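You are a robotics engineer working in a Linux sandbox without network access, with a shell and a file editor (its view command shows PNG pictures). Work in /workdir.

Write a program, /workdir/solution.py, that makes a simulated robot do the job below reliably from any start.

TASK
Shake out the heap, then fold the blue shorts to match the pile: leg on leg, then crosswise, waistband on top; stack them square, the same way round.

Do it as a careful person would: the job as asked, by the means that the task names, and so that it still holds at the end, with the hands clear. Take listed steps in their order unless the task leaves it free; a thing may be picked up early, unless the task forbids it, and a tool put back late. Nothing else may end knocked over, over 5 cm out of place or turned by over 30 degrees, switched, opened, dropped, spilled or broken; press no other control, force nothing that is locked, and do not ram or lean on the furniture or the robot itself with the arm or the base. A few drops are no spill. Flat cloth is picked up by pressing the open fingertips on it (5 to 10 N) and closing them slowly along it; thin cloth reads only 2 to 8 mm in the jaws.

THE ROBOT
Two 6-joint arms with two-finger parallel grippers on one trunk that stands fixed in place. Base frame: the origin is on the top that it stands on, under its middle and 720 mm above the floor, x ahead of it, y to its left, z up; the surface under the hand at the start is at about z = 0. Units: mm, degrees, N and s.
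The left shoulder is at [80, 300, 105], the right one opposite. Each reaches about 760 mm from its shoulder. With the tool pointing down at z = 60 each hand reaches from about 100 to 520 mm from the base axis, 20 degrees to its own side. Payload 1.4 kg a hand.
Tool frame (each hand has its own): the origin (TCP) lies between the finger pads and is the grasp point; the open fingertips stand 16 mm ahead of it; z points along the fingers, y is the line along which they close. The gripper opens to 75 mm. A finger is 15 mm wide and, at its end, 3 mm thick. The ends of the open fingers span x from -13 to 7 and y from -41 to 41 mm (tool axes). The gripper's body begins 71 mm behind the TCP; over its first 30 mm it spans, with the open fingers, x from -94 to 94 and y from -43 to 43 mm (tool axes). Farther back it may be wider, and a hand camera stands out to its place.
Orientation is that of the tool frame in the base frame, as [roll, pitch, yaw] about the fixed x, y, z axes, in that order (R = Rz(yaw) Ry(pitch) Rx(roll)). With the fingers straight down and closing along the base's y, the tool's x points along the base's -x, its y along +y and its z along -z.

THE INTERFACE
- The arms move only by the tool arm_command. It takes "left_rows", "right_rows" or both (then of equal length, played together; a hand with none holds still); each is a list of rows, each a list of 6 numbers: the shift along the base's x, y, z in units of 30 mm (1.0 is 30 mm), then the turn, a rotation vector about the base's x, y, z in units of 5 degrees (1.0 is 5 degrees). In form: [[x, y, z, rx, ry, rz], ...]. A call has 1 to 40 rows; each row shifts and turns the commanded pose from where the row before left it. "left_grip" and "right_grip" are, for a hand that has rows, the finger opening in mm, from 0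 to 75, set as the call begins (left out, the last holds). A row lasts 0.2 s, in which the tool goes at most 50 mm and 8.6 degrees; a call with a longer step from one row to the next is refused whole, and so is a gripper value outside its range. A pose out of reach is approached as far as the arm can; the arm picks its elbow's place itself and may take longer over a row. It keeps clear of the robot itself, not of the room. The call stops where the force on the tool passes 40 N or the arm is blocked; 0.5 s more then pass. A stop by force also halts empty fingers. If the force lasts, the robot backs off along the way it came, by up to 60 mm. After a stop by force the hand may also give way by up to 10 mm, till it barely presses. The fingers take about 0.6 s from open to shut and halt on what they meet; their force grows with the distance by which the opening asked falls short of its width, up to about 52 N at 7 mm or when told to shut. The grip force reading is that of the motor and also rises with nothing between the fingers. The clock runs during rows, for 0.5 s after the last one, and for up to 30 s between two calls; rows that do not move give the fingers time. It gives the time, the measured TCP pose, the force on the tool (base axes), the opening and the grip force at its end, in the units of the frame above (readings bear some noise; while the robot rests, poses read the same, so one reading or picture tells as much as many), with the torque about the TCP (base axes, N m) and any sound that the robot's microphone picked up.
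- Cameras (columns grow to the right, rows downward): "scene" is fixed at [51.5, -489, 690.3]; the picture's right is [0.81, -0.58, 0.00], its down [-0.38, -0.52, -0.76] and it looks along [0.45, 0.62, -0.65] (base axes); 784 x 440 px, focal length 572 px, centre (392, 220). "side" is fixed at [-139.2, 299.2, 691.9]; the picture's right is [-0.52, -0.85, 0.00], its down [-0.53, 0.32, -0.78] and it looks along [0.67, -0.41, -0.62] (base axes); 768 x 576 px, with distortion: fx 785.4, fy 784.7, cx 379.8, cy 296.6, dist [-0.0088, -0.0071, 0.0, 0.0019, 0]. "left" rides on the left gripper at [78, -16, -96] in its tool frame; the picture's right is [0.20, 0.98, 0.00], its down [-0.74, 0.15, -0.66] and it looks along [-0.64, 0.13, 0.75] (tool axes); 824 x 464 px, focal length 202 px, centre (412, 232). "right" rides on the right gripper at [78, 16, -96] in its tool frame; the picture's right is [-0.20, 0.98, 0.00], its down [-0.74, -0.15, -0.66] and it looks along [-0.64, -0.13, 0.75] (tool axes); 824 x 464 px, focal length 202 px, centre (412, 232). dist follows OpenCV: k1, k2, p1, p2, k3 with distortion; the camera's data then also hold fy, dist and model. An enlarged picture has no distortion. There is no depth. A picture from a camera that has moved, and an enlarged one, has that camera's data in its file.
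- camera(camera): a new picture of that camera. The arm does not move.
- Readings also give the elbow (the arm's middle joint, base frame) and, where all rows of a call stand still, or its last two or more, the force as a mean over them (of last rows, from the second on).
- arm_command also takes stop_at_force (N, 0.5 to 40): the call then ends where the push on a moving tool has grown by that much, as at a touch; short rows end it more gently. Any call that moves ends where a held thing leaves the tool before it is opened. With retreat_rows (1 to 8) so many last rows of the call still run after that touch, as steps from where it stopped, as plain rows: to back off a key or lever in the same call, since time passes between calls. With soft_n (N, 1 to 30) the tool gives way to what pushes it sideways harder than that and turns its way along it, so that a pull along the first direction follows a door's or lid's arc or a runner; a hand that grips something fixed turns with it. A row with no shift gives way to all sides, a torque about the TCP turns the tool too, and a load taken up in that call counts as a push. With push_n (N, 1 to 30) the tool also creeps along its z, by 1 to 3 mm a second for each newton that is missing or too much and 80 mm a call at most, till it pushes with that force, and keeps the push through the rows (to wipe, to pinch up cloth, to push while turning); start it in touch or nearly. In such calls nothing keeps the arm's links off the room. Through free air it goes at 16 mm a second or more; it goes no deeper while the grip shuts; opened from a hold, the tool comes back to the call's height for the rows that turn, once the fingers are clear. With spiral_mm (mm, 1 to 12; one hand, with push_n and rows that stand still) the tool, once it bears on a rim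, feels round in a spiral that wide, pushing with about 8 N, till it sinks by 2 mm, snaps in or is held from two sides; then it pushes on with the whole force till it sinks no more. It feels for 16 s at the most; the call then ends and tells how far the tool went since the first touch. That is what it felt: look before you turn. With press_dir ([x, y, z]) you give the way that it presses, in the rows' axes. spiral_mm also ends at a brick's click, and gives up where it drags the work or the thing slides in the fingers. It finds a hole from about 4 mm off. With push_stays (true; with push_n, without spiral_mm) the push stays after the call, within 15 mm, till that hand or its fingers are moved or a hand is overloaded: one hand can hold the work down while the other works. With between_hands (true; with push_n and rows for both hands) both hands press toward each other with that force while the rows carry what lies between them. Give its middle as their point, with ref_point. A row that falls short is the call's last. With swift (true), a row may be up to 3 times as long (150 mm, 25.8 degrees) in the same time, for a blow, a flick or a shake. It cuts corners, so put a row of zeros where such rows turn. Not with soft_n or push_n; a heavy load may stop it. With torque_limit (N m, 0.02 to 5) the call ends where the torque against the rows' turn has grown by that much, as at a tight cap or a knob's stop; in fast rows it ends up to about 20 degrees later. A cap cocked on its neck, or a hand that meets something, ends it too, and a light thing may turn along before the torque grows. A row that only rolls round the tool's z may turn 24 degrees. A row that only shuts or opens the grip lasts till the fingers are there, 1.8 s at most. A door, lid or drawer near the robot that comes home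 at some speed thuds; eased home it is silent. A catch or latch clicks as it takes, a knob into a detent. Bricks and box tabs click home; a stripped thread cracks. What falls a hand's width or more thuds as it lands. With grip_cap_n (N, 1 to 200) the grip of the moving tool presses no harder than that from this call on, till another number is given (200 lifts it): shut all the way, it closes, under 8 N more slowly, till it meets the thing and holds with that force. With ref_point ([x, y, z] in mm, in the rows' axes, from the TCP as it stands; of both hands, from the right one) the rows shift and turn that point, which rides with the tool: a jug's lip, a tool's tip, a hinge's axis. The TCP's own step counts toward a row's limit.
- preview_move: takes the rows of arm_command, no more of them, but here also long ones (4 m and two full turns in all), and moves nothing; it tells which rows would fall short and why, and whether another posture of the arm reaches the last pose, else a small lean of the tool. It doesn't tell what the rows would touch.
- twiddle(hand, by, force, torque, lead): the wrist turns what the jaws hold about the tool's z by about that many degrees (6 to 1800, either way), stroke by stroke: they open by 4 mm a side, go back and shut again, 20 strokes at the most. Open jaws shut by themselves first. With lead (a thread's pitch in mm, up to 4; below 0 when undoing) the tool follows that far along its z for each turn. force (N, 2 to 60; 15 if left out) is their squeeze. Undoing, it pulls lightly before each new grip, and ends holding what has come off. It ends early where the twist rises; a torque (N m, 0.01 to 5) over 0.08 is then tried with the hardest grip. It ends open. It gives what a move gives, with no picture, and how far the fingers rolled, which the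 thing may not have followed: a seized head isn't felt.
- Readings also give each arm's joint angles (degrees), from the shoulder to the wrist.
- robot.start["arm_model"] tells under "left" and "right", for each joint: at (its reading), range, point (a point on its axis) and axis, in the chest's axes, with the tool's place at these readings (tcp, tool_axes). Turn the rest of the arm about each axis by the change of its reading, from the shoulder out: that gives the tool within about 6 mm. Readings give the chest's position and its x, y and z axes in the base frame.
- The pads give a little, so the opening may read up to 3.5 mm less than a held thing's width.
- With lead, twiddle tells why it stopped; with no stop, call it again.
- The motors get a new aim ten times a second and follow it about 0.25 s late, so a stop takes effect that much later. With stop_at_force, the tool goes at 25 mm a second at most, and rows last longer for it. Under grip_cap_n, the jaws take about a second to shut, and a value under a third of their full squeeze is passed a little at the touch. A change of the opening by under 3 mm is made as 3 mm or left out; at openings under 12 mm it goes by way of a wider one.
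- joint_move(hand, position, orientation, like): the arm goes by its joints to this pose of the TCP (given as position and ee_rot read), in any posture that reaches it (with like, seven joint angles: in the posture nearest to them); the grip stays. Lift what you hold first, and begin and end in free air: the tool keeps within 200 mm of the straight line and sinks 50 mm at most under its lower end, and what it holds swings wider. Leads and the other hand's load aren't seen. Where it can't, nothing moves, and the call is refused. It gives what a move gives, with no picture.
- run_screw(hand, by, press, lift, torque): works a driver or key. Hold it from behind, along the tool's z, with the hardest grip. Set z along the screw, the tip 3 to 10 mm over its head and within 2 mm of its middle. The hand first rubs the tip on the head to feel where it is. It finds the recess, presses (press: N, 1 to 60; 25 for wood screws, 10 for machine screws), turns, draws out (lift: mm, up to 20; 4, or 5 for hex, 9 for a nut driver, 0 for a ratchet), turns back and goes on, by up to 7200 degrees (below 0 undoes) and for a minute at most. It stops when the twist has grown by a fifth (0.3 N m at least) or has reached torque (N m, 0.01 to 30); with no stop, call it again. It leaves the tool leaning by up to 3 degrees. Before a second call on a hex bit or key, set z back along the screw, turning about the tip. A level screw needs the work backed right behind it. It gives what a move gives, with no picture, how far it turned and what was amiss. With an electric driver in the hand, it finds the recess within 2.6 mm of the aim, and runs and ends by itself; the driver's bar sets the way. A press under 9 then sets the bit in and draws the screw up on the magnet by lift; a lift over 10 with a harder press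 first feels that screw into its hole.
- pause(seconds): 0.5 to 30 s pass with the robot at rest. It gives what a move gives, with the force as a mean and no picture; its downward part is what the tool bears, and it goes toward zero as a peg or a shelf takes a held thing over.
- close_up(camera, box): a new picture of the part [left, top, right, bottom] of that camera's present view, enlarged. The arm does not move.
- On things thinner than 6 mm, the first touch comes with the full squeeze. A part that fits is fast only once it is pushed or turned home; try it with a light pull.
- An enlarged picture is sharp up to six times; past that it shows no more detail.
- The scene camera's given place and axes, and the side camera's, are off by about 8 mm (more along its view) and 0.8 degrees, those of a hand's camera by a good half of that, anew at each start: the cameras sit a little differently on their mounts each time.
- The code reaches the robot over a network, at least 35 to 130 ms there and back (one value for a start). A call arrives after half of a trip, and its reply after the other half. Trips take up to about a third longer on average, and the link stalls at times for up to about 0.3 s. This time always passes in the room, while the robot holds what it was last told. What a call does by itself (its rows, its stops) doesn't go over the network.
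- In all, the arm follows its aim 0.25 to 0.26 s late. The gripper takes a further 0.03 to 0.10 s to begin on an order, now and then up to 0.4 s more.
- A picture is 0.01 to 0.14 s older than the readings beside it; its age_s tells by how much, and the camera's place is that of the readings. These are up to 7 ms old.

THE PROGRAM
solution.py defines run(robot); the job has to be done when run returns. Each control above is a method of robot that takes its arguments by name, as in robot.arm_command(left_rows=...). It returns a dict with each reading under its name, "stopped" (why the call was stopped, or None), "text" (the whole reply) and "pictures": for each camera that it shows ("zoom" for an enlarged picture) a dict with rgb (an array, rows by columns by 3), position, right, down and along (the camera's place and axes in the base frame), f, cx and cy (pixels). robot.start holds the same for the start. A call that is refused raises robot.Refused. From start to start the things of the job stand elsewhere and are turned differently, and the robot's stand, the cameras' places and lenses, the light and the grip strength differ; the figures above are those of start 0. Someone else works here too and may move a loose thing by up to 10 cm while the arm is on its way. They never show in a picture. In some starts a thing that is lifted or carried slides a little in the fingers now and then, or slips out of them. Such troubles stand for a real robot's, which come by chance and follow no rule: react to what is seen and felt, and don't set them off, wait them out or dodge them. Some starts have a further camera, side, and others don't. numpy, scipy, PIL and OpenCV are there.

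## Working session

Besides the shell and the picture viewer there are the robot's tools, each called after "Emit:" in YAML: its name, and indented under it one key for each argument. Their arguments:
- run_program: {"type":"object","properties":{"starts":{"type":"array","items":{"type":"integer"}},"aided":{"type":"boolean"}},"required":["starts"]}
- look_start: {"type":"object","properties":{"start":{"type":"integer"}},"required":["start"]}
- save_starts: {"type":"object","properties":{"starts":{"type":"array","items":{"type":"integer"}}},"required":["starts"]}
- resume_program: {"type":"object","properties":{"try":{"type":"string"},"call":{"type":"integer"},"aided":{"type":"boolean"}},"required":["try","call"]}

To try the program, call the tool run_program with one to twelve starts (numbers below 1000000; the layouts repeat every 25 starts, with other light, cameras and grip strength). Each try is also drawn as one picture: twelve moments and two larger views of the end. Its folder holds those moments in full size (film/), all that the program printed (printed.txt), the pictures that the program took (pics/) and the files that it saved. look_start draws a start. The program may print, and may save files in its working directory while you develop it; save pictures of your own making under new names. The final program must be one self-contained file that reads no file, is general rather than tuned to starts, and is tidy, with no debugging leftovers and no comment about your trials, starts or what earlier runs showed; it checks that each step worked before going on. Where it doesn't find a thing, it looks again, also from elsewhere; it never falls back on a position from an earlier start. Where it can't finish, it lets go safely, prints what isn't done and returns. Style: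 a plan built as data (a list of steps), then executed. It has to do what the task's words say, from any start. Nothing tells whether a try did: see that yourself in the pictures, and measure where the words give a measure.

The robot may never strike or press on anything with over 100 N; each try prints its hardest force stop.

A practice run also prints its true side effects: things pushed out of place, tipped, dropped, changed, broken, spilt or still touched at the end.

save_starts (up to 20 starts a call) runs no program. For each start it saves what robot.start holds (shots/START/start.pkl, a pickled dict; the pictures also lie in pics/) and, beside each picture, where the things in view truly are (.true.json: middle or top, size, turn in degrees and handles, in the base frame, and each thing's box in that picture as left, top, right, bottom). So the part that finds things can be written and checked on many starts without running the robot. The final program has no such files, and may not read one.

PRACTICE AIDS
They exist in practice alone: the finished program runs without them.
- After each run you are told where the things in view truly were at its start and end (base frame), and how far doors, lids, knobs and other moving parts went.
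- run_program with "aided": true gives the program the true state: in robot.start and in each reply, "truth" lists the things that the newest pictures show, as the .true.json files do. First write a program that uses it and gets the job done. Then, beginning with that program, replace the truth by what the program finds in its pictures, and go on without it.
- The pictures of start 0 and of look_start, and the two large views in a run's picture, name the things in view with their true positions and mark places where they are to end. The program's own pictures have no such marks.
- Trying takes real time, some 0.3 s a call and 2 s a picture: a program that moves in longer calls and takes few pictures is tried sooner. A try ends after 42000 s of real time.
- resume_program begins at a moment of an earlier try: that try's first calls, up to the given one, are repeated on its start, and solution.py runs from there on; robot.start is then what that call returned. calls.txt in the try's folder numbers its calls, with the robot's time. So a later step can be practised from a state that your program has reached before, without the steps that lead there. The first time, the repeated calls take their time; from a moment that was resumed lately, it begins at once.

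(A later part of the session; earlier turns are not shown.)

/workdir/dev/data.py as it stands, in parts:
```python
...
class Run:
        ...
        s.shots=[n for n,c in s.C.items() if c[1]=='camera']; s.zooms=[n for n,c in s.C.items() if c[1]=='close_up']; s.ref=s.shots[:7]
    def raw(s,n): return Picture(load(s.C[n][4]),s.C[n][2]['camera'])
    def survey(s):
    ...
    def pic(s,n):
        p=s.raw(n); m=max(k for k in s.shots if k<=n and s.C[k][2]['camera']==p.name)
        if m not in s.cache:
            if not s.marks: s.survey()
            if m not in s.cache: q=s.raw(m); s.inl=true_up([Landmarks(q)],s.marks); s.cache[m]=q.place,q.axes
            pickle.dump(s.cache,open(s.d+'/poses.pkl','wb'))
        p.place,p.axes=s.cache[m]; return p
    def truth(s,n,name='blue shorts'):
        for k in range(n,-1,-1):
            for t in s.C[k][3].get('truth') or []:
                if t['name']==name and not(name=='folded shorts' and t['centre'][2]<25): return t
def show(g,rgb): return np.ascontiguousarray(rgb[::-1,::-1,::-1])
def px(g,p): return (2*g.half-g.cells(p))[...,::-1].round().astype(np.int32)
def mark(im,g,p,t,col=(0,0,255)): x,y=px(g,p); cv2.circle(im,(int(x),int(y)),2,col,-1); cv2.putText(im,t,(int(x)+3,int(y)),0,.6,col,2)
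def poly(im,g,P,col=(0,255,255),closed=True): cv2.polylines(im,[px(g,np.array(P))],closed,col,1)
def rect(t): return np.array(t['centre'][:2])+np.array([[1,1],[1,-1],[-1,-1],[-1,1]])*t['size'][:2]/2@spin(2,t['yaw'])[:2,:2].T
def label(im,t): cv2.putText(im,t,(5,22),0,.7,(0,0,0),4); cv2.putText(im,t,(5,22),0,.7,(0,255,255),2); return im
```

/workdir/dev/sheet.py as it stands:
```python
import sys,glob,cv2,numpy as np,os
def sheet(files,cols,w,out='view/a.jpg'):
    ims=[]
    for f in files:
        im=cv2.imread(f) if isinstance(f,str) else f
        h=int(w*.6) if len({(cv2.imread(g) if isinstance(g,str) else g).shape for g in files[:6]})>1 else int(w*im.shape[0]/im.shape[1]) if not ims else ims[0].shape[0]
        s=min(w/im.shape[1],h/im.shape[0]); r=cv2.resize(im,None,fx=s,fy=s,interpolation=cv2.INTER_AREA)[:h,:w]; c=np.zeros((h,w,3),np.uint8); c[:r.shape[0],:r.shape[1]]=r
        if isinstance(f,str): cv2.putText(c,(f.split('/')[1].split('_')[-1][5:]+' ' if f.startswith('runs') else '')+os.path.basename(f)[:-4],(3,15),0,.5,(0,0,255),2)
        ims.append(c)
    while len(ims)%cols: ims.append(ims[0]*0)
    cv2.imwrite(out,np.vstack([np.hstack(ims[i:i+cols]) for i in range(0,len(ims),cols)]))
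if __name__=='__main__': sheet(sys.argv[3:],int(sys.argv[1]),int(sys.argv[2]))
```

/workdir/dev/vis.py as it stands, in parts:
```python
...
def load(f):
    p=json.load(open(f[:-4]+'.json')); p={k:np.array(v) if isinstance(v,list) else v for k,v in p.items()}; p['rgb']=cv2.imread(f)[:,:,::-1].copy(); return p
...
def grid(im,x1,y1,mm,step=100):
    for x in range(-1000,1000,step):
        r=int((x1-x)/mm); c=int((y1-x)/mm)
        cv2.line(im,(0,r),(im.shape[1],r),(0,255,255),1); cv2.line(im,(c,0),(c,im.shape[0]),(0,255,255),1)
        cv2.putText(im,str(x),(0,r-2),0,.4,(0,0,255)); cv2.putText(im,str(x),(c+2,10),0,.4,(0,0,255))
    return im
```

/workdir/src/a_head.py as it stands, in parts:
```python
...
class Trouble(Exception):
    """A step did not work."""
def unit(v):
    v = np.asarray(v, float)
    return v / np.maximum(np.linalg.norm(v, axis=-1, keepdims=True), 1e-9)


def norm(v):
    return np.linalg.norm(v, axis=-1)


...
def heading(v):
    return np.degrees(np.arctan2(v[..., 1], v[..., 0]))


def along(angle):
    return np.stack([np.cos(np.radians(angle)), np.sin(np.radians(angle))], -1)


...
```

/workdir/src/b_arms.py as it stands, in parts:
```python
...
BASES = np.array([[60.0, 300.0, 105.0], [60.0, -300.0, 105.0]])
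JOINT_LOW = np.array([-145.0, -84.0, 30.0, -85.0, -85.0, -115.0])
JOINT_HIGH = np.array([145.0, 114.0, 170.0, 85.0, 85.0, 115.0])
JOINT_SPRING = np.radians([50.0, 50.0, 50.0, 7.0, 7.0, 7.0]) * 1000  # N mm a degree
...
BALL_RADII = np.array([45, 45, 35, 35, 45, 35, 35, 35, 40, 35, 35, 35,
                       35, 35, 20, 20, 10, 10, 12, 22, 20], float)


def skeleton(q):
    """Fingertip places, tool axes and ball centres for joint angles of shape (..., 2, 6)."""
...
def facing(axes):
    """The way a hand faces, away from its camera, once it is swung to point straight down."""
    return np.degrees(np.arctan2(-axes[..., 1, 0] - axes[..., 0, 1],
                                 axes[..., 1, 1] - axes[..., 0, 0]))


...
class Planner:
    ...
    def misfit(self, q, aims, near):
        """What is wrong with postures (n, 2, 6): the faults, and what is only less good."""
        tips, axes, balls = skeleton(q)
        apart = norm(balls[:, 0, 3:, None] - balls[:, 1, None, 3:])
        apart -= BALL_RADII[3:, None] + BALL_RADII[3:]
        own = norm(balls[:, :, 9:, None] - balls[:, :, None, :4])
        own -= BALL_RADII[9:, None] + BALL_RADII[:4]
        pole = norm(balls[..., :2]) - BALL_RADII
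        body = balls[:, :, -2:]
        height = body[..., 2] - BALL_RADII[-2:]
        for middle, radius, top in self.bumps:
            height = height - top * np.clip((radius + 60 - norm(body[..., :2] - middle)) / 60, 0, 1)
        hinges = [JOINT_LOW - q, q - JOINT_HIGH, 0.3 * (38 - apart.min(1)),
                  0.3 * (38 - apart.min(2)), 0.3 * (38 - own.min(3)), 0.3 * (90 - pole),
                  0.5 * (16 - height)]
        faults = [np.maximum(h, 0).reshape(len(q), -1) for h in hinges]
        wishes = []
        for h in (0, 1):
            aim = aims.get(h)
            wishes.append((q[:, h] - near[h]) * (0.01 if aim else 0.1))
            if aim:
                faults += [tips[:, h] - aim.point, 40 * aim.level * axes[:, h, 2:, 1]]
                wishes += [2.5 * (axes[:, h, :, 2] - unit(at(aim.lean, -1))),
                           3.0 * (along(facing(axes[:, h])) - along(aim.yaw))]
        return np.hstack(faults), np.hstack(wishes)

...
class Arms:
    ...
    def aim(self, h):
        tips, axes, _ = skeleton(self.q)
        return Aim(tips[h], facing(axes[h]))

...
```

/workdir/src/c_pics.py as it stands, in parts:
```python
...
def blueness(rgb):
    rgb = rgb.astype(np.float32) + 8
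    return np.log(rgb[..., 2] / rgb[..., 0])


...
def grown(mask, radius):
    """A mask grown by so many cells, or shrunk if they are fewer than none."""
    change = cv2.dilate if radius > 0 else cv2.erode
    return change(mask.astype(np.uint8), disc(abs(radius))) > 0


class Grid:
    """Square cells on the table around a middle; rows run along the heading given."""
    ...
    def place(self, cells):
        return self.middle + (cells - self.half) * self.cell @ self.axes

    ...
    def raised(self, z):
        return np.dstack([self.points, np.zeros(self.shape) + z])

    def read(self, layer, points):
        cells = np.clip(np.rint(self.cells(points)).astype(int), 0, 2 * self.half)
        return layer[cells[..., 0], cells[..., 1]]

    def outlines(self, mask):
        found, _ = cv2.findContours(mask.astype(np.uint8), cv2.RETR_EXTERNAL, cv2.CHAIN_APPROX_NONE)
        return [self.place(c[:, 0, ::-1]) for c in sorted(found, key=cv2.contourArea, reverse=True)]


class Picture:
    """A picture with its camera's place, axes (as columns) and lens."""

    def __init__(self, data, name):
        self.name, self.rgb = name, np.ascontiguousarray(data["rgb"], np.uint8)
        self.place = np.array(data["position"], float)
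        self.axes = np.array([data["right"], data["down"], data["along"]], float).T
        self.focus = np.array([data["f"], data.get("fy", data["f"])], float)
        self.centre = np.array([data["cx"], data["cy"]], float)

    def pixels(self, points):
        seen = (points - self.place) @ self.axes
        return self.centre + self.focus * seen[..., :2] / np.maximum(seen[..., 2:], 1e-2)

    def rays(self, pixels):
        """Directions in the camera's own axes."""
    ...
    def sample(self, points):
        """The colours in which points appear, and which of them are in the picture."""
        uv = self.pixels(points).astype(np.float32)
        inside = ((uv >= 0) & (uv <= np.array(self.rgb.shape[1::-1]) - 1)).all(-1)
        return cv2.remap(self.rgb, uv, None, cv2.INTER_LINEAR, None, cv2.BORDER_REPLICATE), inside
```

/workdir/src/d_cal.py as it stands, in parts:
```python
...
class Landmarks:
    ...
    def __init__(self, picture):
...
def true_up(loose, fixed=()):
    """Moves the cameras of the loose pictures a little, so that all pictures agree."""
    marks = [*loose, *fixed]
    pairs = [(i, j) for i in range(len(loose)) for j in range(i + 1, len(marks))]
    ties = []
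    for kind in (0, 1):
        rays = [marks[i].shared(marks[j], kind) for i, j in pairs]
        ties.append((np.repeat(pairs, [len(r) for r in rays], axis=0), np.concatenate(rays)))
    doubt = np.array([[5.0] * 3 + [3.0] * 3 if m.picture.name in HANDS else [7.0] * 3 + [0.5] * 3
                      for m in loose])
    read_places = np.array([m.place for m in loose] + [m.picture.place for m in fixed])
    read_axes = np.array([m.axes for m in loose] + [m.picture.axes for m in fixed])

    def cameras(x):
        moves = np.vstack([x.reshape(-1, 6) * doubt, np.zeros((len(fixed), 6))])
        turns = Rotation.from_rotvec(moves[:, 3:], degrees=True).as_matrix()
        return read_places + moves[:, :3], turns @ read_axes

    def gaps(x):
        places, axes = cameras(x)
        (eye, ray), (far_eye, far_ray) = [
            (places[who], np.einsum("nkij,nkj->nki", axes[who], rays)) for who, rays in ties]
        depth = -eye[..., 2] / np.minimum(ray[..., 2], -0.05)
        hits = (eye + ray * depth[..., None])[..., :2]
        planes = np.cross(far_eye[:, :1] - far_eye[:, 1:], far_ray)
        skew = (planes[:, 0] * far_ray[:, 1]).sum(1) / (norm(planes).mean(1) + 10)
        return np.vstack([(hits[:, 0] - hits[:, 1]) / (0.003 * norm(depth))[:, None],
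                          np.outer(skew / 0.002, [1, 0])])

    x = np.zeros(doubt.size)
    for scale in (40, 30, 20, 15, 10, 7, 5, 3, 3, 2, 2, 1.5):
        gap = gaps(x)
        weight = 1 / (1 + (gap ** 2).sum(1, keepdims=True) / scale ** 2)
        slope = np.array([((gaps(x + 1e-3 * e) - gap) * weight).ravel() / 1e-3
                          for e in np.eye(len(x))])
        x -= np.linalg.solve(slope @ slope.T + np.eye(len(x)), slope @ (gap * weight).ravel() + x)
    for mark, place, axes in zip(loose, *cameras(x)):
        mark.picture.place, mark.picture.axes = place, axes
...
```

```bash
cd /workdir && cat > dev/t.py <<'E'
from data import *
from scipy.optimize import least_squares
def qof(r):
    a=np.array([r[n+'_joint angles'] for n in HANDS]); return (np.delete(a,2,1)-[0,0,0,0,90,0])*[[-1,1,1,1,-1,-1],[1]*6]
def trace(s,n):
    R=Run('010',s); prev=[c[3] for k,c in R.C.items() if k<n and c[1]=='arm_command'][-1]; kw=R.C[n][2]; q=qof(prev)[1]
    p=np.array(prev['right_position']); A=Rotation.from_euler('xyz',prev['right_ee_rot'],degrees=True).as_matrix(); print(s,n,qof(prev),qof(R.C[n][3]), R.truth(n,'folded shorts')['centre'])
    for row in np.array(kw['right_rows']):
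        p=p+row[:3]*30; A=Rotation.from_rotvec(row[3:]*5,degrees=True).as_matrix()@A
        def f(q): t,a,_=skeleton(np.array([q,q])); return np.r_[t[1]-16*a[1][:,2]-p,100*(a[1]-A).ravel()]
        q=least_squares(f,q).x; b=skeleton(np.array([q,q]))[2][1]
        print(p.round(),q.round(),'wrist',b[8].round(),'knuckle',b[9].round(),'motor',b[10].round())
trace(23,85); trace(10,133); trace(12,41)
E
python3 dev/t.py
```

```text
23 85 [[   9.3   25.6   31.3   36.4   12.   -65.6]
 [  14.    51.7   32.2  -37.7  -58.9 -114.4]] [[  20.8  -16.5  140.5   57.9    1.5  -40.1]
 [  77.6   14.6  113.1   58.2   14.2 -115.2]] [423.0, -283.0, 34.0]
[598. -40. 486.] [  12.   49.   28.  -14.  -72. -115.] wrist [ 493. -210.  394.] knuckle [ 558. -197.  428.] motor [ 535. -201.  473.]
[589. -40. 461.] [  11.   51.   25.  -10.  -81. -116.] wrist [ 502. -218.  387.] knuckle [ 568. -205.  417.] motor [ 548. -209.  463.]
[578. -40. 429.] [  10.   57.   14.   12.  -89. -137.] wrist [ 507. -221.  384.] knuckle [ 580. -209.  394.] motor [ 573. -210.  443.]
[563. -40. 391.] [  10.   57.   14.   46.  -89. -180.] wrist [ 506. -220.  386.] knuckle [ 571. -208.  353.] motor [ 593. -204.  398.]
[546. -40. 349.] [  11.   42.   50.   29.  -89. -193.] wrist [ 499. -218.  347.] knuckle [ 561. -207.  308.] motor [ 586. -202.  351.]
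[528. -40. 303.] [  11.   37.   70.   14.  -89. -196.] wrist [ 484. -218.  301.] knuckle [ 546. -206.  262.] motor [ 572. -201.  305.]
[509. -40. 255.] [  11.   33.   87.    1.  -89. -184.] wrist [ 458. -220.  256.] knuckle [ 520. -208.  218.] motor [ 545. -203.  260.]
[490. -40. 207.] [  12.   32.  101.  -16.  -89. -169.] wrist [ 431. -222.  206.] knuckle [ 496. -209.  173.] motor [ 517. -204.  218.]
[470. -40. 158.] [  12.   34.  113.  -38.  -89. -152.] wrist [ 404. -225.  153.] knuckle [ 472. -210.  129.] motor [ 488. -206.  176.]
[420. -40. 125.] [  14.   34.  129.  -65.  -89. -130.] wrist [ 350. -228.  110.] knuckle [ 421. -211.  101.] motor [ 427. -209.  151.]
[372. -40.  93.] [  16.   37.  140.  -90.  -89. -104.] wrist [ 301. -232.   75.] knuckle [ 372. -212.   79.] motor [ 370. -212.  129.]
[326. -40.  63.] [  19.   37.  152.  -92.  -83. -111.] wrist [ 248. -236.   65.] knuckle [ 318. -212.   56.] motor [ 324. -210.  105.]
[311. -21.  65.] [  29.   19.  161.  -71.  -60. -113.] wrist [ 206. -220.  111.] knuckle [ 268. -186.   87.] motor [ 282. -178.  134.]
[279. -38.  43.] [  39.    0.  170.  -52.  -37. -113.] wrist [ 156. -223.  138.] knuckle [ 207. -182.  103.] motor [ 225. -167.  147.]
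[281. -20.   4.] [  48.    1.  158.  -25.  -22. -113.] wrist [ 173. -175.  160.] knuckle [ 209. -135.  109.] motor [ 232. -110.  145.]
[268. -16. -15.] [  57.    4.  146.   -0.   -6. -113.] wrist [ 175. -121.  186.] knuckle [195. -89. 122.] motor [218. -53. 148.]
[252. -20.  -5.] [  67.    8.  133.   24.   10. -113.] wrist [160. -65. 214.] knuckle [167. -47. 143.] motor [186.  -3. 156.]
[236. -20.  35.] [  77.   12.  120.   48.   25. -113.] wrist [128. -11. 242.] knuckle [128. -11. 168.] motor [139.  37. 168.]
[207. -17.  24.] [  77.   19.  110.   62.   15. -114.] wrist [133.  25. 248.] knuckle [130.  11. 175.] motor [141.  59. 166.]
[187. -16.  16.] [  77.   19.  110.   63.    7. -114.] wrist [134.  26. 249.] knuckle [131.  11. 176.] motor [141.  59. 166.]
10 133 [[  -5.8   26.3   30.1   47.7   43.8  115.9]
 [  23.6   37.2   30.4   16.7  -41.4 -115.1]] [[ -57.4  -19.3  141.8   54.8    4.3  116.8]
 [  70.8    3.3  122.7   41.8  -19.3 -109.9]] [450.0, -295.0, 34.0]
[577.  16. 491.] [  24.   37.   28.   26.  -39. -115.] wrist [ 400. -146.  476.] knuckle [ 468. -116.  475.] motor [ 469. -115.  525.]
[571.  16. 471.] [  24.   38.   24.   35.  -43. -115.] wrist [ 400. -151.  481.] knuckle [ 467. -121.  472.] motor [ 473. -118.  521.]
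[564.  16. 448.] [  24.   40.   20.   45.  -44. -115.] wrist [ 398. -152.  484.] knuckle [ 464. -123.  466.] motor [ 475. -118.  514.]
[555.  16. 420.] [  24.   41.   17.   54.  -44. -114.] wrist [ 396. -150.  486.] knuckle [ 459. -122.  458.] motor [ 476. -114.  505.]
[544.  16. 390.] [  26.   39.   20.   61.  -38. -113.] wrist [ 388. -139.  487.] knuckle [ 446. -111.  451.] motor [ 468. -100.  495.]
[533.  18. 356.] [  30.   40.   19.   68.  -28. -111.] wrist [ 377. -118.  487.] knuckle [429. -88. 443.] motor [455. -73. 483.]
[522.  19. 320.] [  31.   44.   14.   77.  -26. -111.] wrist [ 383. -106.  478.] knuckle [428. -79. 426.] motor [458. -61. 462.]
[509.  22. 282.] [  36.   46.   14.   83.  -14. -110.] wrist [376. -74. 466.] knuckle [414. -47. 408.] motor [446. -25. 439.]
[496.  24. 243.] [  40.   49.   14.   88.   -5. -109.] wrist [375. -40. 445.] knuckle [403. -17. 381.] motor [437.  11. 406.]
[484.  26. 201.] [  41.   52.   14.   92.   -4. -109.] wrist [386. -21. 420.] knuckle [406.  -3. 351.] motor [442.  27. 370.]
[465.  26. 165.] [  41.   56.   14.   97.   -6. -109.] wrist [394.  -6. 397.] knuckle [408.   6. 325.] motor [444.  38. 338.]
[429.  27. 140.] [  44.   44.   41.   87.   -7. -109.] wrist [377.   6. 379.] knuckle [386.  14. 306.] motor [421.  48. 313.]
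[394.  28. 115.] [  46.   41.   51.   85.  -10. -109.] wrist [366.  15. 359.] knuckle [369.  18. 285.] motor [404.  54. 288.]
[357.  29.  91.] [  53.   31.   73.   71.   -1. -109.] wrist [306.  24. 330.] knuckle [310.  29. 256.] motor [340.  69. 260.]
[322.  29.  67.] [  57.   25.   87.   62.    0. -109.] wrist [266.  22. 305.] knuckle [270.  28. 231.] motor [297.  70. 236.]
[290.  29.  45.] [  60.   23.   95.   57.   -1. -109.] wrist [241.  20. 284.] knuckle [244.  25. 211.] motor [268.  68. 214.]
[257.  30.  29.] [  64.   22.  100.   56.   -4. -109.] wrist [220.  22. 271.] knuckle [221.  24. 197.] motor [244.  69. 199.]
[224.  31.  20.] [  69.   20.  106.   52.   -2. -107.] wrist [182.  20. 261.] knuckle [183.  24. 187.] motor [201.  70. 190.]
[193.  31.  12.] [  75.   17.  112.   46.   -0. -100.] wrist [144.  14. 251.] knuckle [146.  21. 177.] motor [159.  69. 182.]
[170.  30.   5.] [  73.   15.  115.   44.  -12. -103.] wrist [153.   0. 249.] knuckle [155.   7. 175.] motor [170.  55. 180.]
[152.  31.  -1.] [  70.   17.  114.   47.  -23. -105.] wrist [168.   3. 243.] knuckle [169.   6. 169.] motor [185.  53. 170.]
[137.  30.  -6.] [  69.   17.  116.   45.  -30. -107.] wrist [174.  -4. 233.] knuckle [175.  -2. 159.] motor [193.  44. 160.]
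12 41 [[ -6.8   2.9 117.2  57.   14.7 -17.5]
 [ 56.1  35.2  74.8  49.7  12.3  33.4]] [[ -6.1   3.9  30.5  59.3  20.2 -23.4]
 [ 32.7  12.8  33.6  46.3 -16.9  15.9]] [447.0, -342.0, 34.0]
[334.  80.  80.] [51. 39. 62. 63. -1. 32.] wrist [336.  40. 321.] knuckle [349.  56. 250.] motor [379.  93. 263.]
[332.  74. 117.] [51. 46. 42. 81. -2. 31.] wrist [347.  49. 359.] knuckle [356.  60. 286.] motor [388.  98. 296.]
[327.  65. 162.] [50. 40. 42. 83. -2. 31.] wrist [331.  24. 403.] knuckle [344.  40. 332.] motor [375.  77. 345.]
[322.  54. 215.] [50. 32. 43. 82. -3. 30.] wrist [307. -10. 450.] knuckle [326.  12. 381.] motor [356.  47. 401.]
[316.  41. 271.] [49. 25. 43. 81. -3. 30.] wrist [279. -49. 494.] knuckle [305. -20. 431.] motor [333.  12. 457.]
[321.  24. 326.] [47. 20. 39. 80. -4. 29.] wrist [258. -91. 531.] knuckle [291. -56. 475.] motor [317. -28. 508.]
[341.   1. 377.] [43. 15. 39. 75. -3. 27.] wrist [ 242. -132.  555.] knuckle [284. -92. 509.] motor [307. -71. 548.]
[360. -21. 425.] [39. 11. 39. 68. -4. 24.] wrist [ 228. -165.  569.] knuckle [ 279. -124.  536.] motor [ 297. -109.  580.]
[378. -40. 469.] [36.  8. 39. 60. -3. 22.] wrist [ 217. -187.  578.] knuckle [ 275. -146.  556.] motor [ 287. -137.  604.]
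[395. -57. 507.] [32.  7. 39. 53. -6. 18.] wrist [ 215. -204.  582.] knuckle [ 278. -165.  572.] motor [ 284. -161.  621.]
[408. -70. 537.] [29.  6. 39. 46. -7. 16.] wrist [ 216. -213.  584.] knuckle [ 281. -177.  582.] motor [ 282. -177.  632.]
[417. -79. 558.] [27.  6. 38. 41. -7. 15.] wrist [ 219. -218.  584.] knuckle [ 284. -184.  589.] motor [ 281. -186.  639.]
```

```bash
cd /workdir && rm -f view/a.jpg && python3 dev/sheet.py 3 640 runs/010_start10/film/1[01]*.png runs/010_start4/film/10*.png runs/010_start12/film/11*.png runs/010_start23/film/06*.png runs/010_start20/film/06*.png
```

```text
(no output)
```

View /workdir/view/a.jpg

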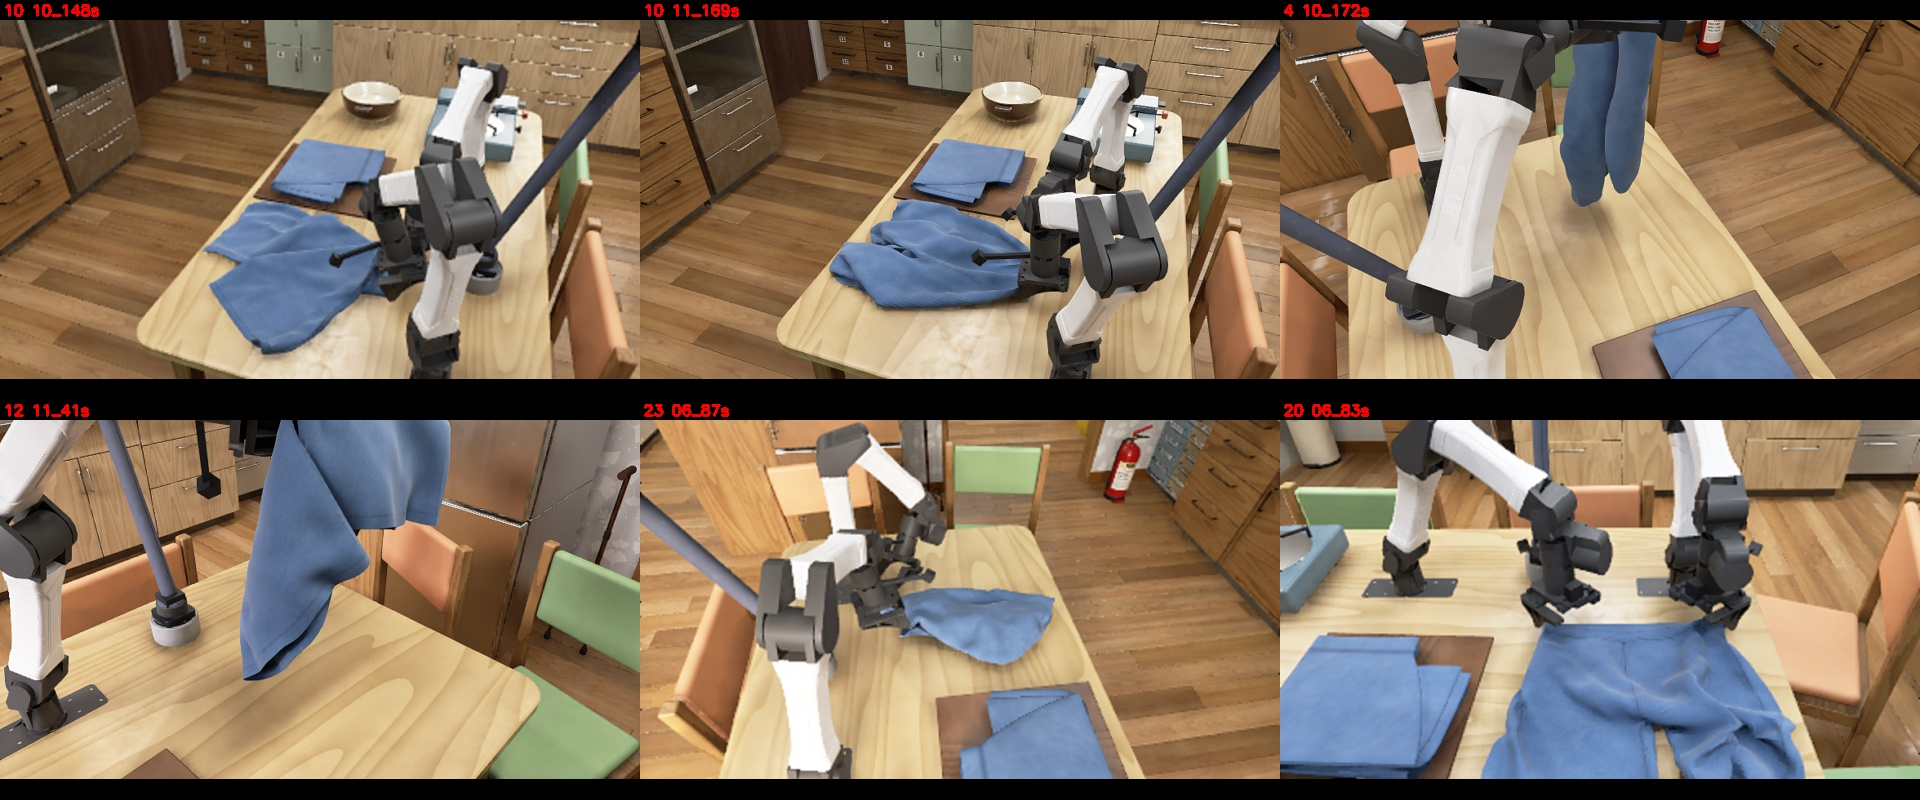

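```bash
cd /workdir && python3 - <<'E'
import re
f='src/b_arms.py'; s=open(f).read()
s=s.replace("[-145.0, -84.0, 30.0, -85.0, -85.0, -115.0]","[-145.0, -84.0, 30.0, -20.0, -55.0, -115.0]").replace("[145.0, 114.0, 170.0, 85.0, 85.0, 115.0]","[145.0, 114.0, 170.0, 85.0, 55.0, 115.0]")
s=s.replace("""        body = balls[:, :, -2:]
        height = body[..., 2] - BALL_RADII[-2:]
""","""        body = balls[:, :, OFF_THE_TABLE]
        height = body[..., 2] - BALL_RADII[OFF_THE_TABLE]
""").replace("""                       35, 35, 20, 20, 10, 10, 12, 22, 20], float)
""","""                       35, 35, 20, 20, 10, 10, 12, 22, 20], float)
OFF_THE_TABLE = [4, 8, 9, 12, 13, 19, 20]
""").replace("""                wishes += [2.5 * (axes[:, h, :, 2] - unit(at(aim.lean, -1))),
                           3.0 * (along(facing(axes[:, h])) - along(aim.yaw))]""","""                wishes += [2.5 * (axes[:, h, :, 2] - unit(at(aim.lean, -1))), q[:, h, 4:5] / 50,
                           (1.2 + 2 * aim.level) * (along(facing(axes[:, h])) - along(aim.yaw))]""")
open(f,'w').write(s)
f='src/c_pics.py'; s=open(f).read()
s=s.replace('''    def __init__(self, data, name):
        self.name, self.rgb = name, np.ascontiguousarray(data["rgb"], np.uint8)''','''    def __init__(self, data, name, q):
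        self.name, self.rgb = name, np.ascontiguousarray(data["rgb"], np.uint8)''').replace('''        self.centre = np.array([data["cx"], data["cy"]], float)
''','''        self.centre = np.array([data["cx"], data["cy"]], float)
        # How far its place may be wrong: shifts along these axes, and turns about the pivot.
        self.pivot, self.play, self.doubt = self.place, self.axes, [5, 5, 9, 0.5, 0.5, 0.5]
        if name in HANDS:
            _, axes, balls = (part[HANDS.index(name)] for part in skeleton(q))
            self.pivot, self.play, self.doubt = balls[9], axes, [3.5, 3.5, 3.5, 1.3, 1.3, 4]
''').replace('''    return np.log(rgb[..., 2] / rgb[..., 0])''','''    return np.log(2 * rgb[..., 2] / (rgb[..., 0] + rgb[..., 1]))''')
open(f,'w').write(s)
f='src/d_cal.py'; s=open(f).read()
a=s.index("    doubt = np.array"); b=s.index("    def gaps")
s=s[:a]+'''    pivots, plays, doubts = (np.array([getattr(m.picture, part) for m in marks])
                             for part in ("pivot", "play", "doubt"))
    levers = np.array([m.place for m in loose] + [m.picture.place for m in fixed]) - pivots
    read_axes = np.array([m.axes for m in loose] + [m.picture.axes for m in fixed])

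    def cameras(x):
        moves = (np.r_[x, np.zeros(6 * len(fixed))].reshape(-1, 6) * doubts).reshape(-1, 2, 3)
        shifts, turns = np.einsum("nij,nkj->kni", plays, moves)
        turns = Rotation.from_rotvec(turns, degrees=True)
        return pivots + shifts + turns.apply(levers), turns.as_matrix() @ read_axes

'''+s[b:]
s=s.replace("x = np.zeros(doubt.size)","x = np.zeros(6 * len(loose))")
open(f,'w').write(s)
f='dev/data.py'; s=open(f).read()
s=s.replace("def raw(s,n): return Picture(load(s.C[n][4]),s.C[n][2]['camera'])","""def q(s,n):
        r=[c[3] for k,c in s.C.items() if k<=n and 'left_joint angles' in c[3]][-1]; a=np.array([r[h+'_joint angles'] for h in HANDS]); return (np.delete(a,2,1)-[0,0,0,0,90,0])*[[-1,1,1,1,-1,-1],[1]*6]
    def raw(s,n): return Picture(load(s.C[n][4]),s.C[n][2]['camera'],s.q(n))""")
open(f,'w').write(s)
E
rm runs/*/poses.pkl
cat > dev/t.py <<'E'
from data import *
ims=[]
for s in [25,33,12,9,10,23,4,6,5,20,3,11]:
    R=Run('010',s); t=R.truth(5,'folded shorts'); p=R.pic(5); g=Grid(t['centre'],200,1,t['yaw']-90); im=show(g,p.sample(g.raised(40))[0]); poly(im,g,rect(t)); 
    oc=np.array(R.truth(18)['own_corners']); g=Grid(oc[3],(49.6,49.6),.5,heading(oc[2]-oc[3])-68); side=[]
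    for n in (16,12):
        i2=show(g,R.pic(n).sample(g.raised(3))[0]); mark(i2,g,oc[3],''); side.append(cv2.resize(i2,(200,200)))
    ims.append(label(np.hstack([im[:400],np.vstack(side)]),str(s)))
sheet(ims,3,600)
E
rm -f view/a.jpg; python3 dev/t.py
```

```text
(no output)
```

View /workdir/view/a.jpg

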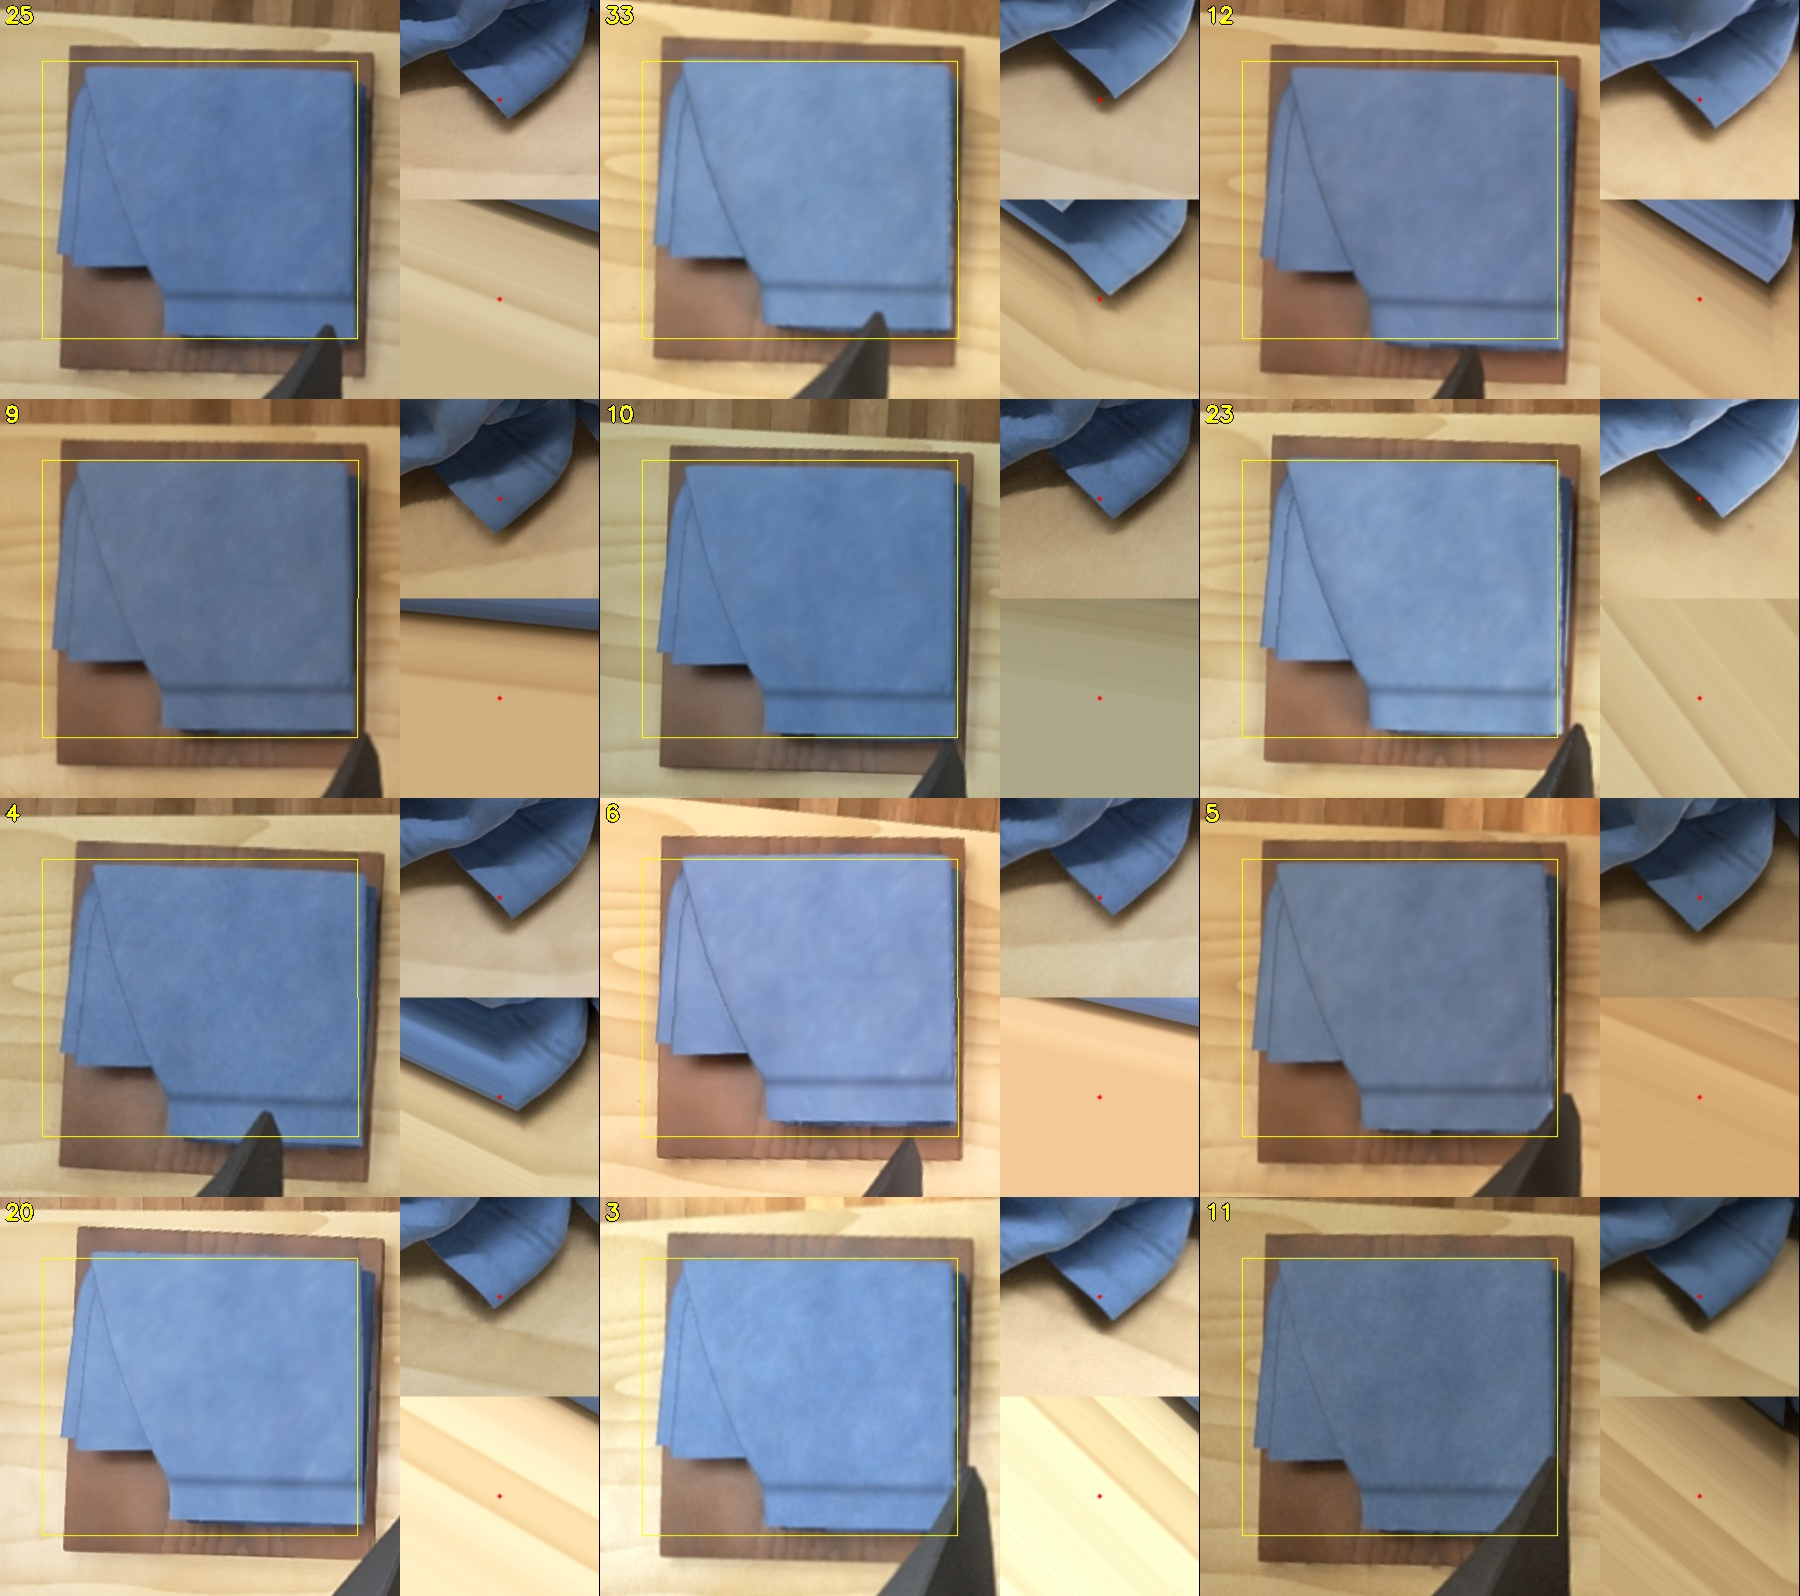

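```bash
cd /workdir && cat > dev/t.py <<'E'
from data import *
for s in [25,33,12,9,10,23,4,6,5,20,3,11]:
    R=Run('010',s); out=[]
    for n in (15,16,17,18,19,22):
        if n not in R.shots+R.zooms: continue
        p=R.raw(n); c=R.truth(15)['centre']; g=Grid(c,150,2); rgb,ok=p.sample(g.raised(0)); b=blueness(rgb)[ok]; r=rgb[ok][:,0]
        m=(np.percentile(b,10)+np.percentile(b,90))/2; lo=b<m
        B=blueness(p.rgb); Rr=p.rgb[...,0]; w=B<-.12; k=w&(Rr>=np.percentile(Rr[w],75))
        out.append(f"{p.name[0]}{n} t{np.median(b[lo]):.2f}/{np.median(B[k]):.2f} R{np.median(r[lo]):.0f}/{np.median(Rr[k]):.0f} c{np.percentile(b[~lo],8):.2f},{np.median(b[~lo]):.2f}")
    print(s,' | '.join(out))
E
python3 dev/t.py
```

```text
25 l15 t-0.31/-0.31 R200/204 c0.28,0.38 | l16 t-0.33/-0.23 R207/216 c0.28,0.38 | r17 t-0.29/-0.28 R196/205 c0.25,0.38 | r18 t-0.30/-0.28 R202/213 c0.25,0.38 | s19 t-0.26/-0.24 R217/234 c0.34,0.42 | r22 t-0.30/-0.28 R131/206 c0.26,0.41
33 l15 t-0.34/-0.33 R181/177 c0.25,0.36 | l16 t-0.35/-0.27 R198/205 c0.26,0.36 | r17 t-0.36/-0.36 R198/206 c0.18,0.29 | r18 t-0.37/-0.35 R214/223 c0.19,0.30 | s19 t-0.32/-0.31 R230/240 c0.25,0.35 | r22 t-0.35/-0.35 R129/214 c0.18,0.31
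12 l15 t-0.36/-0.39 R234/235 c0.21,0.30 | l16 t-0.39/-0.29 R220/232 c0.21,0.30 | r17 t-0.41/-0.39 R201/209 c0.17,0.29 | r18 t-0.41/-0.39 R215/225 c0.17,0.29 | s19 t-0.40/-0.38 R209/217 c0.17,0.30 | l22 t-0.39/-0.38 R199/242 c0.15,0.31
9 l15 t-0.38/-0.39 R195/202 c0.19,0.29 | l16 t-0.41/-0.36 R185/196 c0.19,0.29 | r17 t-0.41/-0.42 R193/200 c0.16,0.27 | r18 t-0.43/-0.39 R181/192 c0.15,0.28 | s19 t-0.38/-0.43 R206/207 c-0.04,0.22
10 l15 t-0.31/-0.29 R211/217 c0.26,0.36 | l16 t-0.33/-0.27 R185/193 c0.26,0.37 | r17 t-0.27/-0.25 R172/175 c0.28,0.40 | r18 t-0.28/-0.25 R177/186 c0.27,0.41 | s19 t-0.30/-0.30 R212/215 c0.25,0.37 | r22 t-0.30/-0.25 R129/167 c0.27,0.41
23 l15 t-0.34/-0.30 R236/240 c0.19,0.32 | l16 t-0.37/-0.31 R212/221 c0.22,0.33 | r17 t-0.34/-0.32 R215/229 c0.19,0.28 | r18 t-0.36/-0.33 R196/204 c0.20,0.29 | s19 t-0.30/-0.35 R208/226 c0.20,0.31 | r22 t-0.36/-0.34 R164/210 c0.13,0.30
4 l15 t-0.33/-0.31 R192/197 c0.28,0.38 | l16 t-0.34/-0.28 R196/203 c0.28,0.38 | r17 t-0.30/-0.29 R220/231 c0.24,0.36 | r18 t-0.30/-0.29 R206/214 c0.24,0.36 | s19 t-0.34/-0.35 R223/231 c0.21,0.31 | r22 t-0.31/-0.28 R130/201 c0.25,0.39
6 l15 t-0.27/-0.28 R220/221 c0.26,0.35 | l16 t-0.30/-0.20 R205/214 c0.27,0.35 | r17 t-0.33/-0.29 R255/255 c0.20,0.32 | r18 t-0.37/-0.33 R214/223 c0.20,0.33 | s19 t-0.30/-0.38 R197/212 c0.19,0.32 | r22 t-0.37/-0.32 R192/244 c0.18,0.32
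5 l15 t-0.44/-0.41 R175/187 c0.19,0.27 | l16 t-0.45/-0.41 R171/185 c0.19,0.28 | r17 t-0.48/-0.46 R193/203 c0.10,0.22 | r18 t-0.49/-0.46 R202/213 c0.10,0.23 | s19 t-0.49/-0.50 R208/220 c0.09,0.21 | r22 t-0.50/-0.48 R156/199 c0.12,0.22
20 l15 t-0.29/-0.21 R186/200 c0.28,0.38 | l16 t-0.31/-0.23 R190/208 c0.28,0.39 | r17 t-0.25/-0.22 R245/254 c0.21,0.34 | r18 t-0.27/-0.20 R240/253 c0.20,0.34 | s19 t-0.24/-0.23 R223/232 c0.31,0.40 | r22 t-0.31/-0.25 R200/238 c0.22,0.36
3 l15 t-0.24/-0.23 R253/255 c0.26,0.37 | l16 t-0.28/-0.23 R243/253 c0.27,0.38 | r17 t-0.23/-0.22 R237/239 c0.23,0.36 | r18 t-0.25/-0.20 R228/236 c0.23,0.36 | s19 t-0.30/-0.31 R245/244 c0.18,0.29 | r22 t-0.27/-0.23 R198/253 c0.24,0.39
11 l15 t-0.38/-0.37 R193/198 c0.23,0.33 | l16 t-0.39/-0.34 R187/194 c0.23,0.33 | r17 t-0.42/-0.42 R206/214 c0.13,0.26 | r18 t-0.44/-0.41 R190/197 c0.13,0.26 | s19 t-0.24/-0.41 R41/200 c-0.17,-0.10 | r22 t-0.43/-0.43 R122/216 c0.05,0.26
```

```bash
cd /workdir && python3 - <<'E'
f='src/c_pics.py'; s=open(f).read()
s=s.replace('''        # How far its place may be wrong''','''        blue, red = blueness(self.rgb[::4, ::4]).ravel(), self.rgb[::4, ::4, 0].ravel()
        warm = blue <= max(-0.12, blue.min())
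        wood = warm & (red >= np.percentile(red[warm], 75))
        self.wood_blue, self.wood_red = np.median(blue[wood]), np.median(red[wood])
        # How far its place may be wrong''')
s=s.rstrip()+'''

    def sort(self, points):
        """1 where points appear on blue cloth, -1 where on wood, 0 where hidden or unseen."""
        rgb, inside = self.sample(points)
        rgb = cv2.GaussianBlur(rgb, (0, 0), 0.7)
        blue = blueness(rgb) - self.wood_blue
        cloth = grown(grown(blue > 0.43, -1), 2) & (blue > 0.3)
        wood = grown((blue < 0.15) & (rgb[..., 0] > 0.42 * self.wood_red), 1) & ~cloth
        return (1.0 * cloth - wood).astype(np.float32) * inside


def blurred(layer, cells):
    return cv2.GaussianBlur(layer.astype(np.float32), (0, 0), cells)


class View:
    """Cloth at one height, as from above: it is where no picture shows wood."""

    def __init__(self, grid, pictures, z=3.0, barred=False):
        self.grid, self.pictures, self.z = grid, pictures, z
        votes = np.array([picture.sort(grid.raised(z)) for picture in pictures])
        self.sorts = np.where(votes.min(0) < 0, -1, votes.max(0)).astype(np.float32)
        blue = grown(grown((self.sorts > 0) & ~np.array(barred), -2), 2)
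        count, labels, stats, _ = cv2.connectedComponentsWithStats(blue.astype(np.uint8))
        if count < 2 or stats[1:, 4].max() * grid.cell ** 2 < 8000:
            raise Trouble("no blue cloth is in view")
        self.cloth = grown(labels == 1 + stats[1:, 4].argmax(), 2) & (self.sorts > 0)
        self.points = grid.points[self.cloth]
        self.area = len(self.points) * grid.cell ** 2
        self.outline = grid.outline(self.cloth)

    def corners(self):
        """Tip, outward direction and angle of each corner of the outline."""
        line = self.outline
        before, after = (unit(np.roll(line, k, 0) - line) for k in (11, -11))
        angles = (heading(before) - heading(after)) % 360
        sharpest = np.min([np.roll(angles, k) for k in range(-9, 10)], 0)
        free = self.grid.read(grown(self.sorts < 0, 5), line)
        return [(line[i], along(heading(after[i]) + angles[i] / 2 + 180), angles[i])
                for i in np.flatnonzero((angles <= sharpest) & (angles < 135) & free)]

    def stitching(self, start, angle):
        """How clear a line of stitches runs as deep inside an edge as those of a waistband."""
        best = 0
        for picture, swing in itertools.product(self.pictures, (-12, -6, 0, 6, 12)):
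            strip = Grid(start + 30 * along(angle), (20, 56), 1.0, angle + swing)
            points = strip.raised(self.z)
            shade = np.log(picture.sample(points)[0].sum(-1) + 10).astype(np.float32)
            shade = cv2.GaussianBlur(shade, (0, 0), sigmaX=0.8, sigmaY=3)
            dip = np.minimum(np.roll(shade, 3, 1), np.roll(shade, -3, 1)) - shade
            dip = np.percentile(dip * grown(picture.sort(points) > 0, -3), 30, axis=0)
            depth = abs(np.arange(-56, 57))
            best = max(best, dip[(depth > 31) & (depth < 52)].max())
        return best


'''
s=s.replace('''    def outlines(self, mask):
        found, _ = cv2.findContours(mask.astype(np.uint8), cv2.RETR_EXTERNAL, cv2.CHAIN_APPROX_NONE)
        return [self.place(c[:, 0, ::-1]) for c in sorted(found, key=cv2.contourArea, reverse=True)]
''','''    def outline(self, mask):
        """Points 2 mm apart, anticlockwise round the largest patch."""
        found, _ = cv2.findContours(mask.astype(np.uint8), cv2.RETR_EXTERNAL, cv2.CHAIN_APPROX_NONE)
        line = self.place(max(found, key=cv2.contourArea)[::-1, 0, ::-1])
        line = (np.roll(line, 1, 0) + 2 * line + np.roll(line, -1, 0)) / 4
        way = np.r_[0, np.cumsum(norm(np.diff(line, axis=0)))]
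        return np.stack([np.interp(np.arange(0, way[-1], 2), way, v) for v in line.T], 1)
''')
open(f,'w').write(s)
E
cat > dev/t.py <<'E'
from data import *
ims=[]
for s in [25,10,23,4,6,5,20,3]:
    R=Run('010',s); t=R.truth(5,'folded shorts'); pile=np.array(t['centre'][:2]); g=Grid((400,pile[1]+430),(330,330),2)
    zs=[n for n in R.zooms if n>=16 and R.C[n][2]['camera']=='left' and R.truth(n)['top_z']<300][:3]
    for n in zs:
        pics=[R.pic(n)]+([R.pic(n+2)] if n+2 in R.zooms else []); t0=time.time(); v=View(g,pics,barred=g.points[...,1]<pile[1]+160); im=show(g,pics[0].sample(g.raised(3))[0]); poly(im,g,v.outline)
        for tip,out,a in v.corners():
            st=[v.stitching(tip,heading(out)+180+k*a/2) for k in(1,-1)]; x,y=px(g,tip); cv2.putText(im,f'{a:.0f}:{st[0]*1000:.0f},{st[1]*1000:.0f}',(x-20,y),0,.33,(0,0,255),1); poly(im,g,[tip,tip+out*20],(0,0,255))
        ims.append(label(cv2.resize(im,None,fx=1.5,fy=1.5),f'{s}:{n} {time.time()-t0:.1f} {v.area/1e3:.0f}'))
sheet(ims[:20],4,495)
E
rm -f view/a.jpg; python3 dev/t.py
```

```text
(no output)
```

View /workdir/view/a.jpg

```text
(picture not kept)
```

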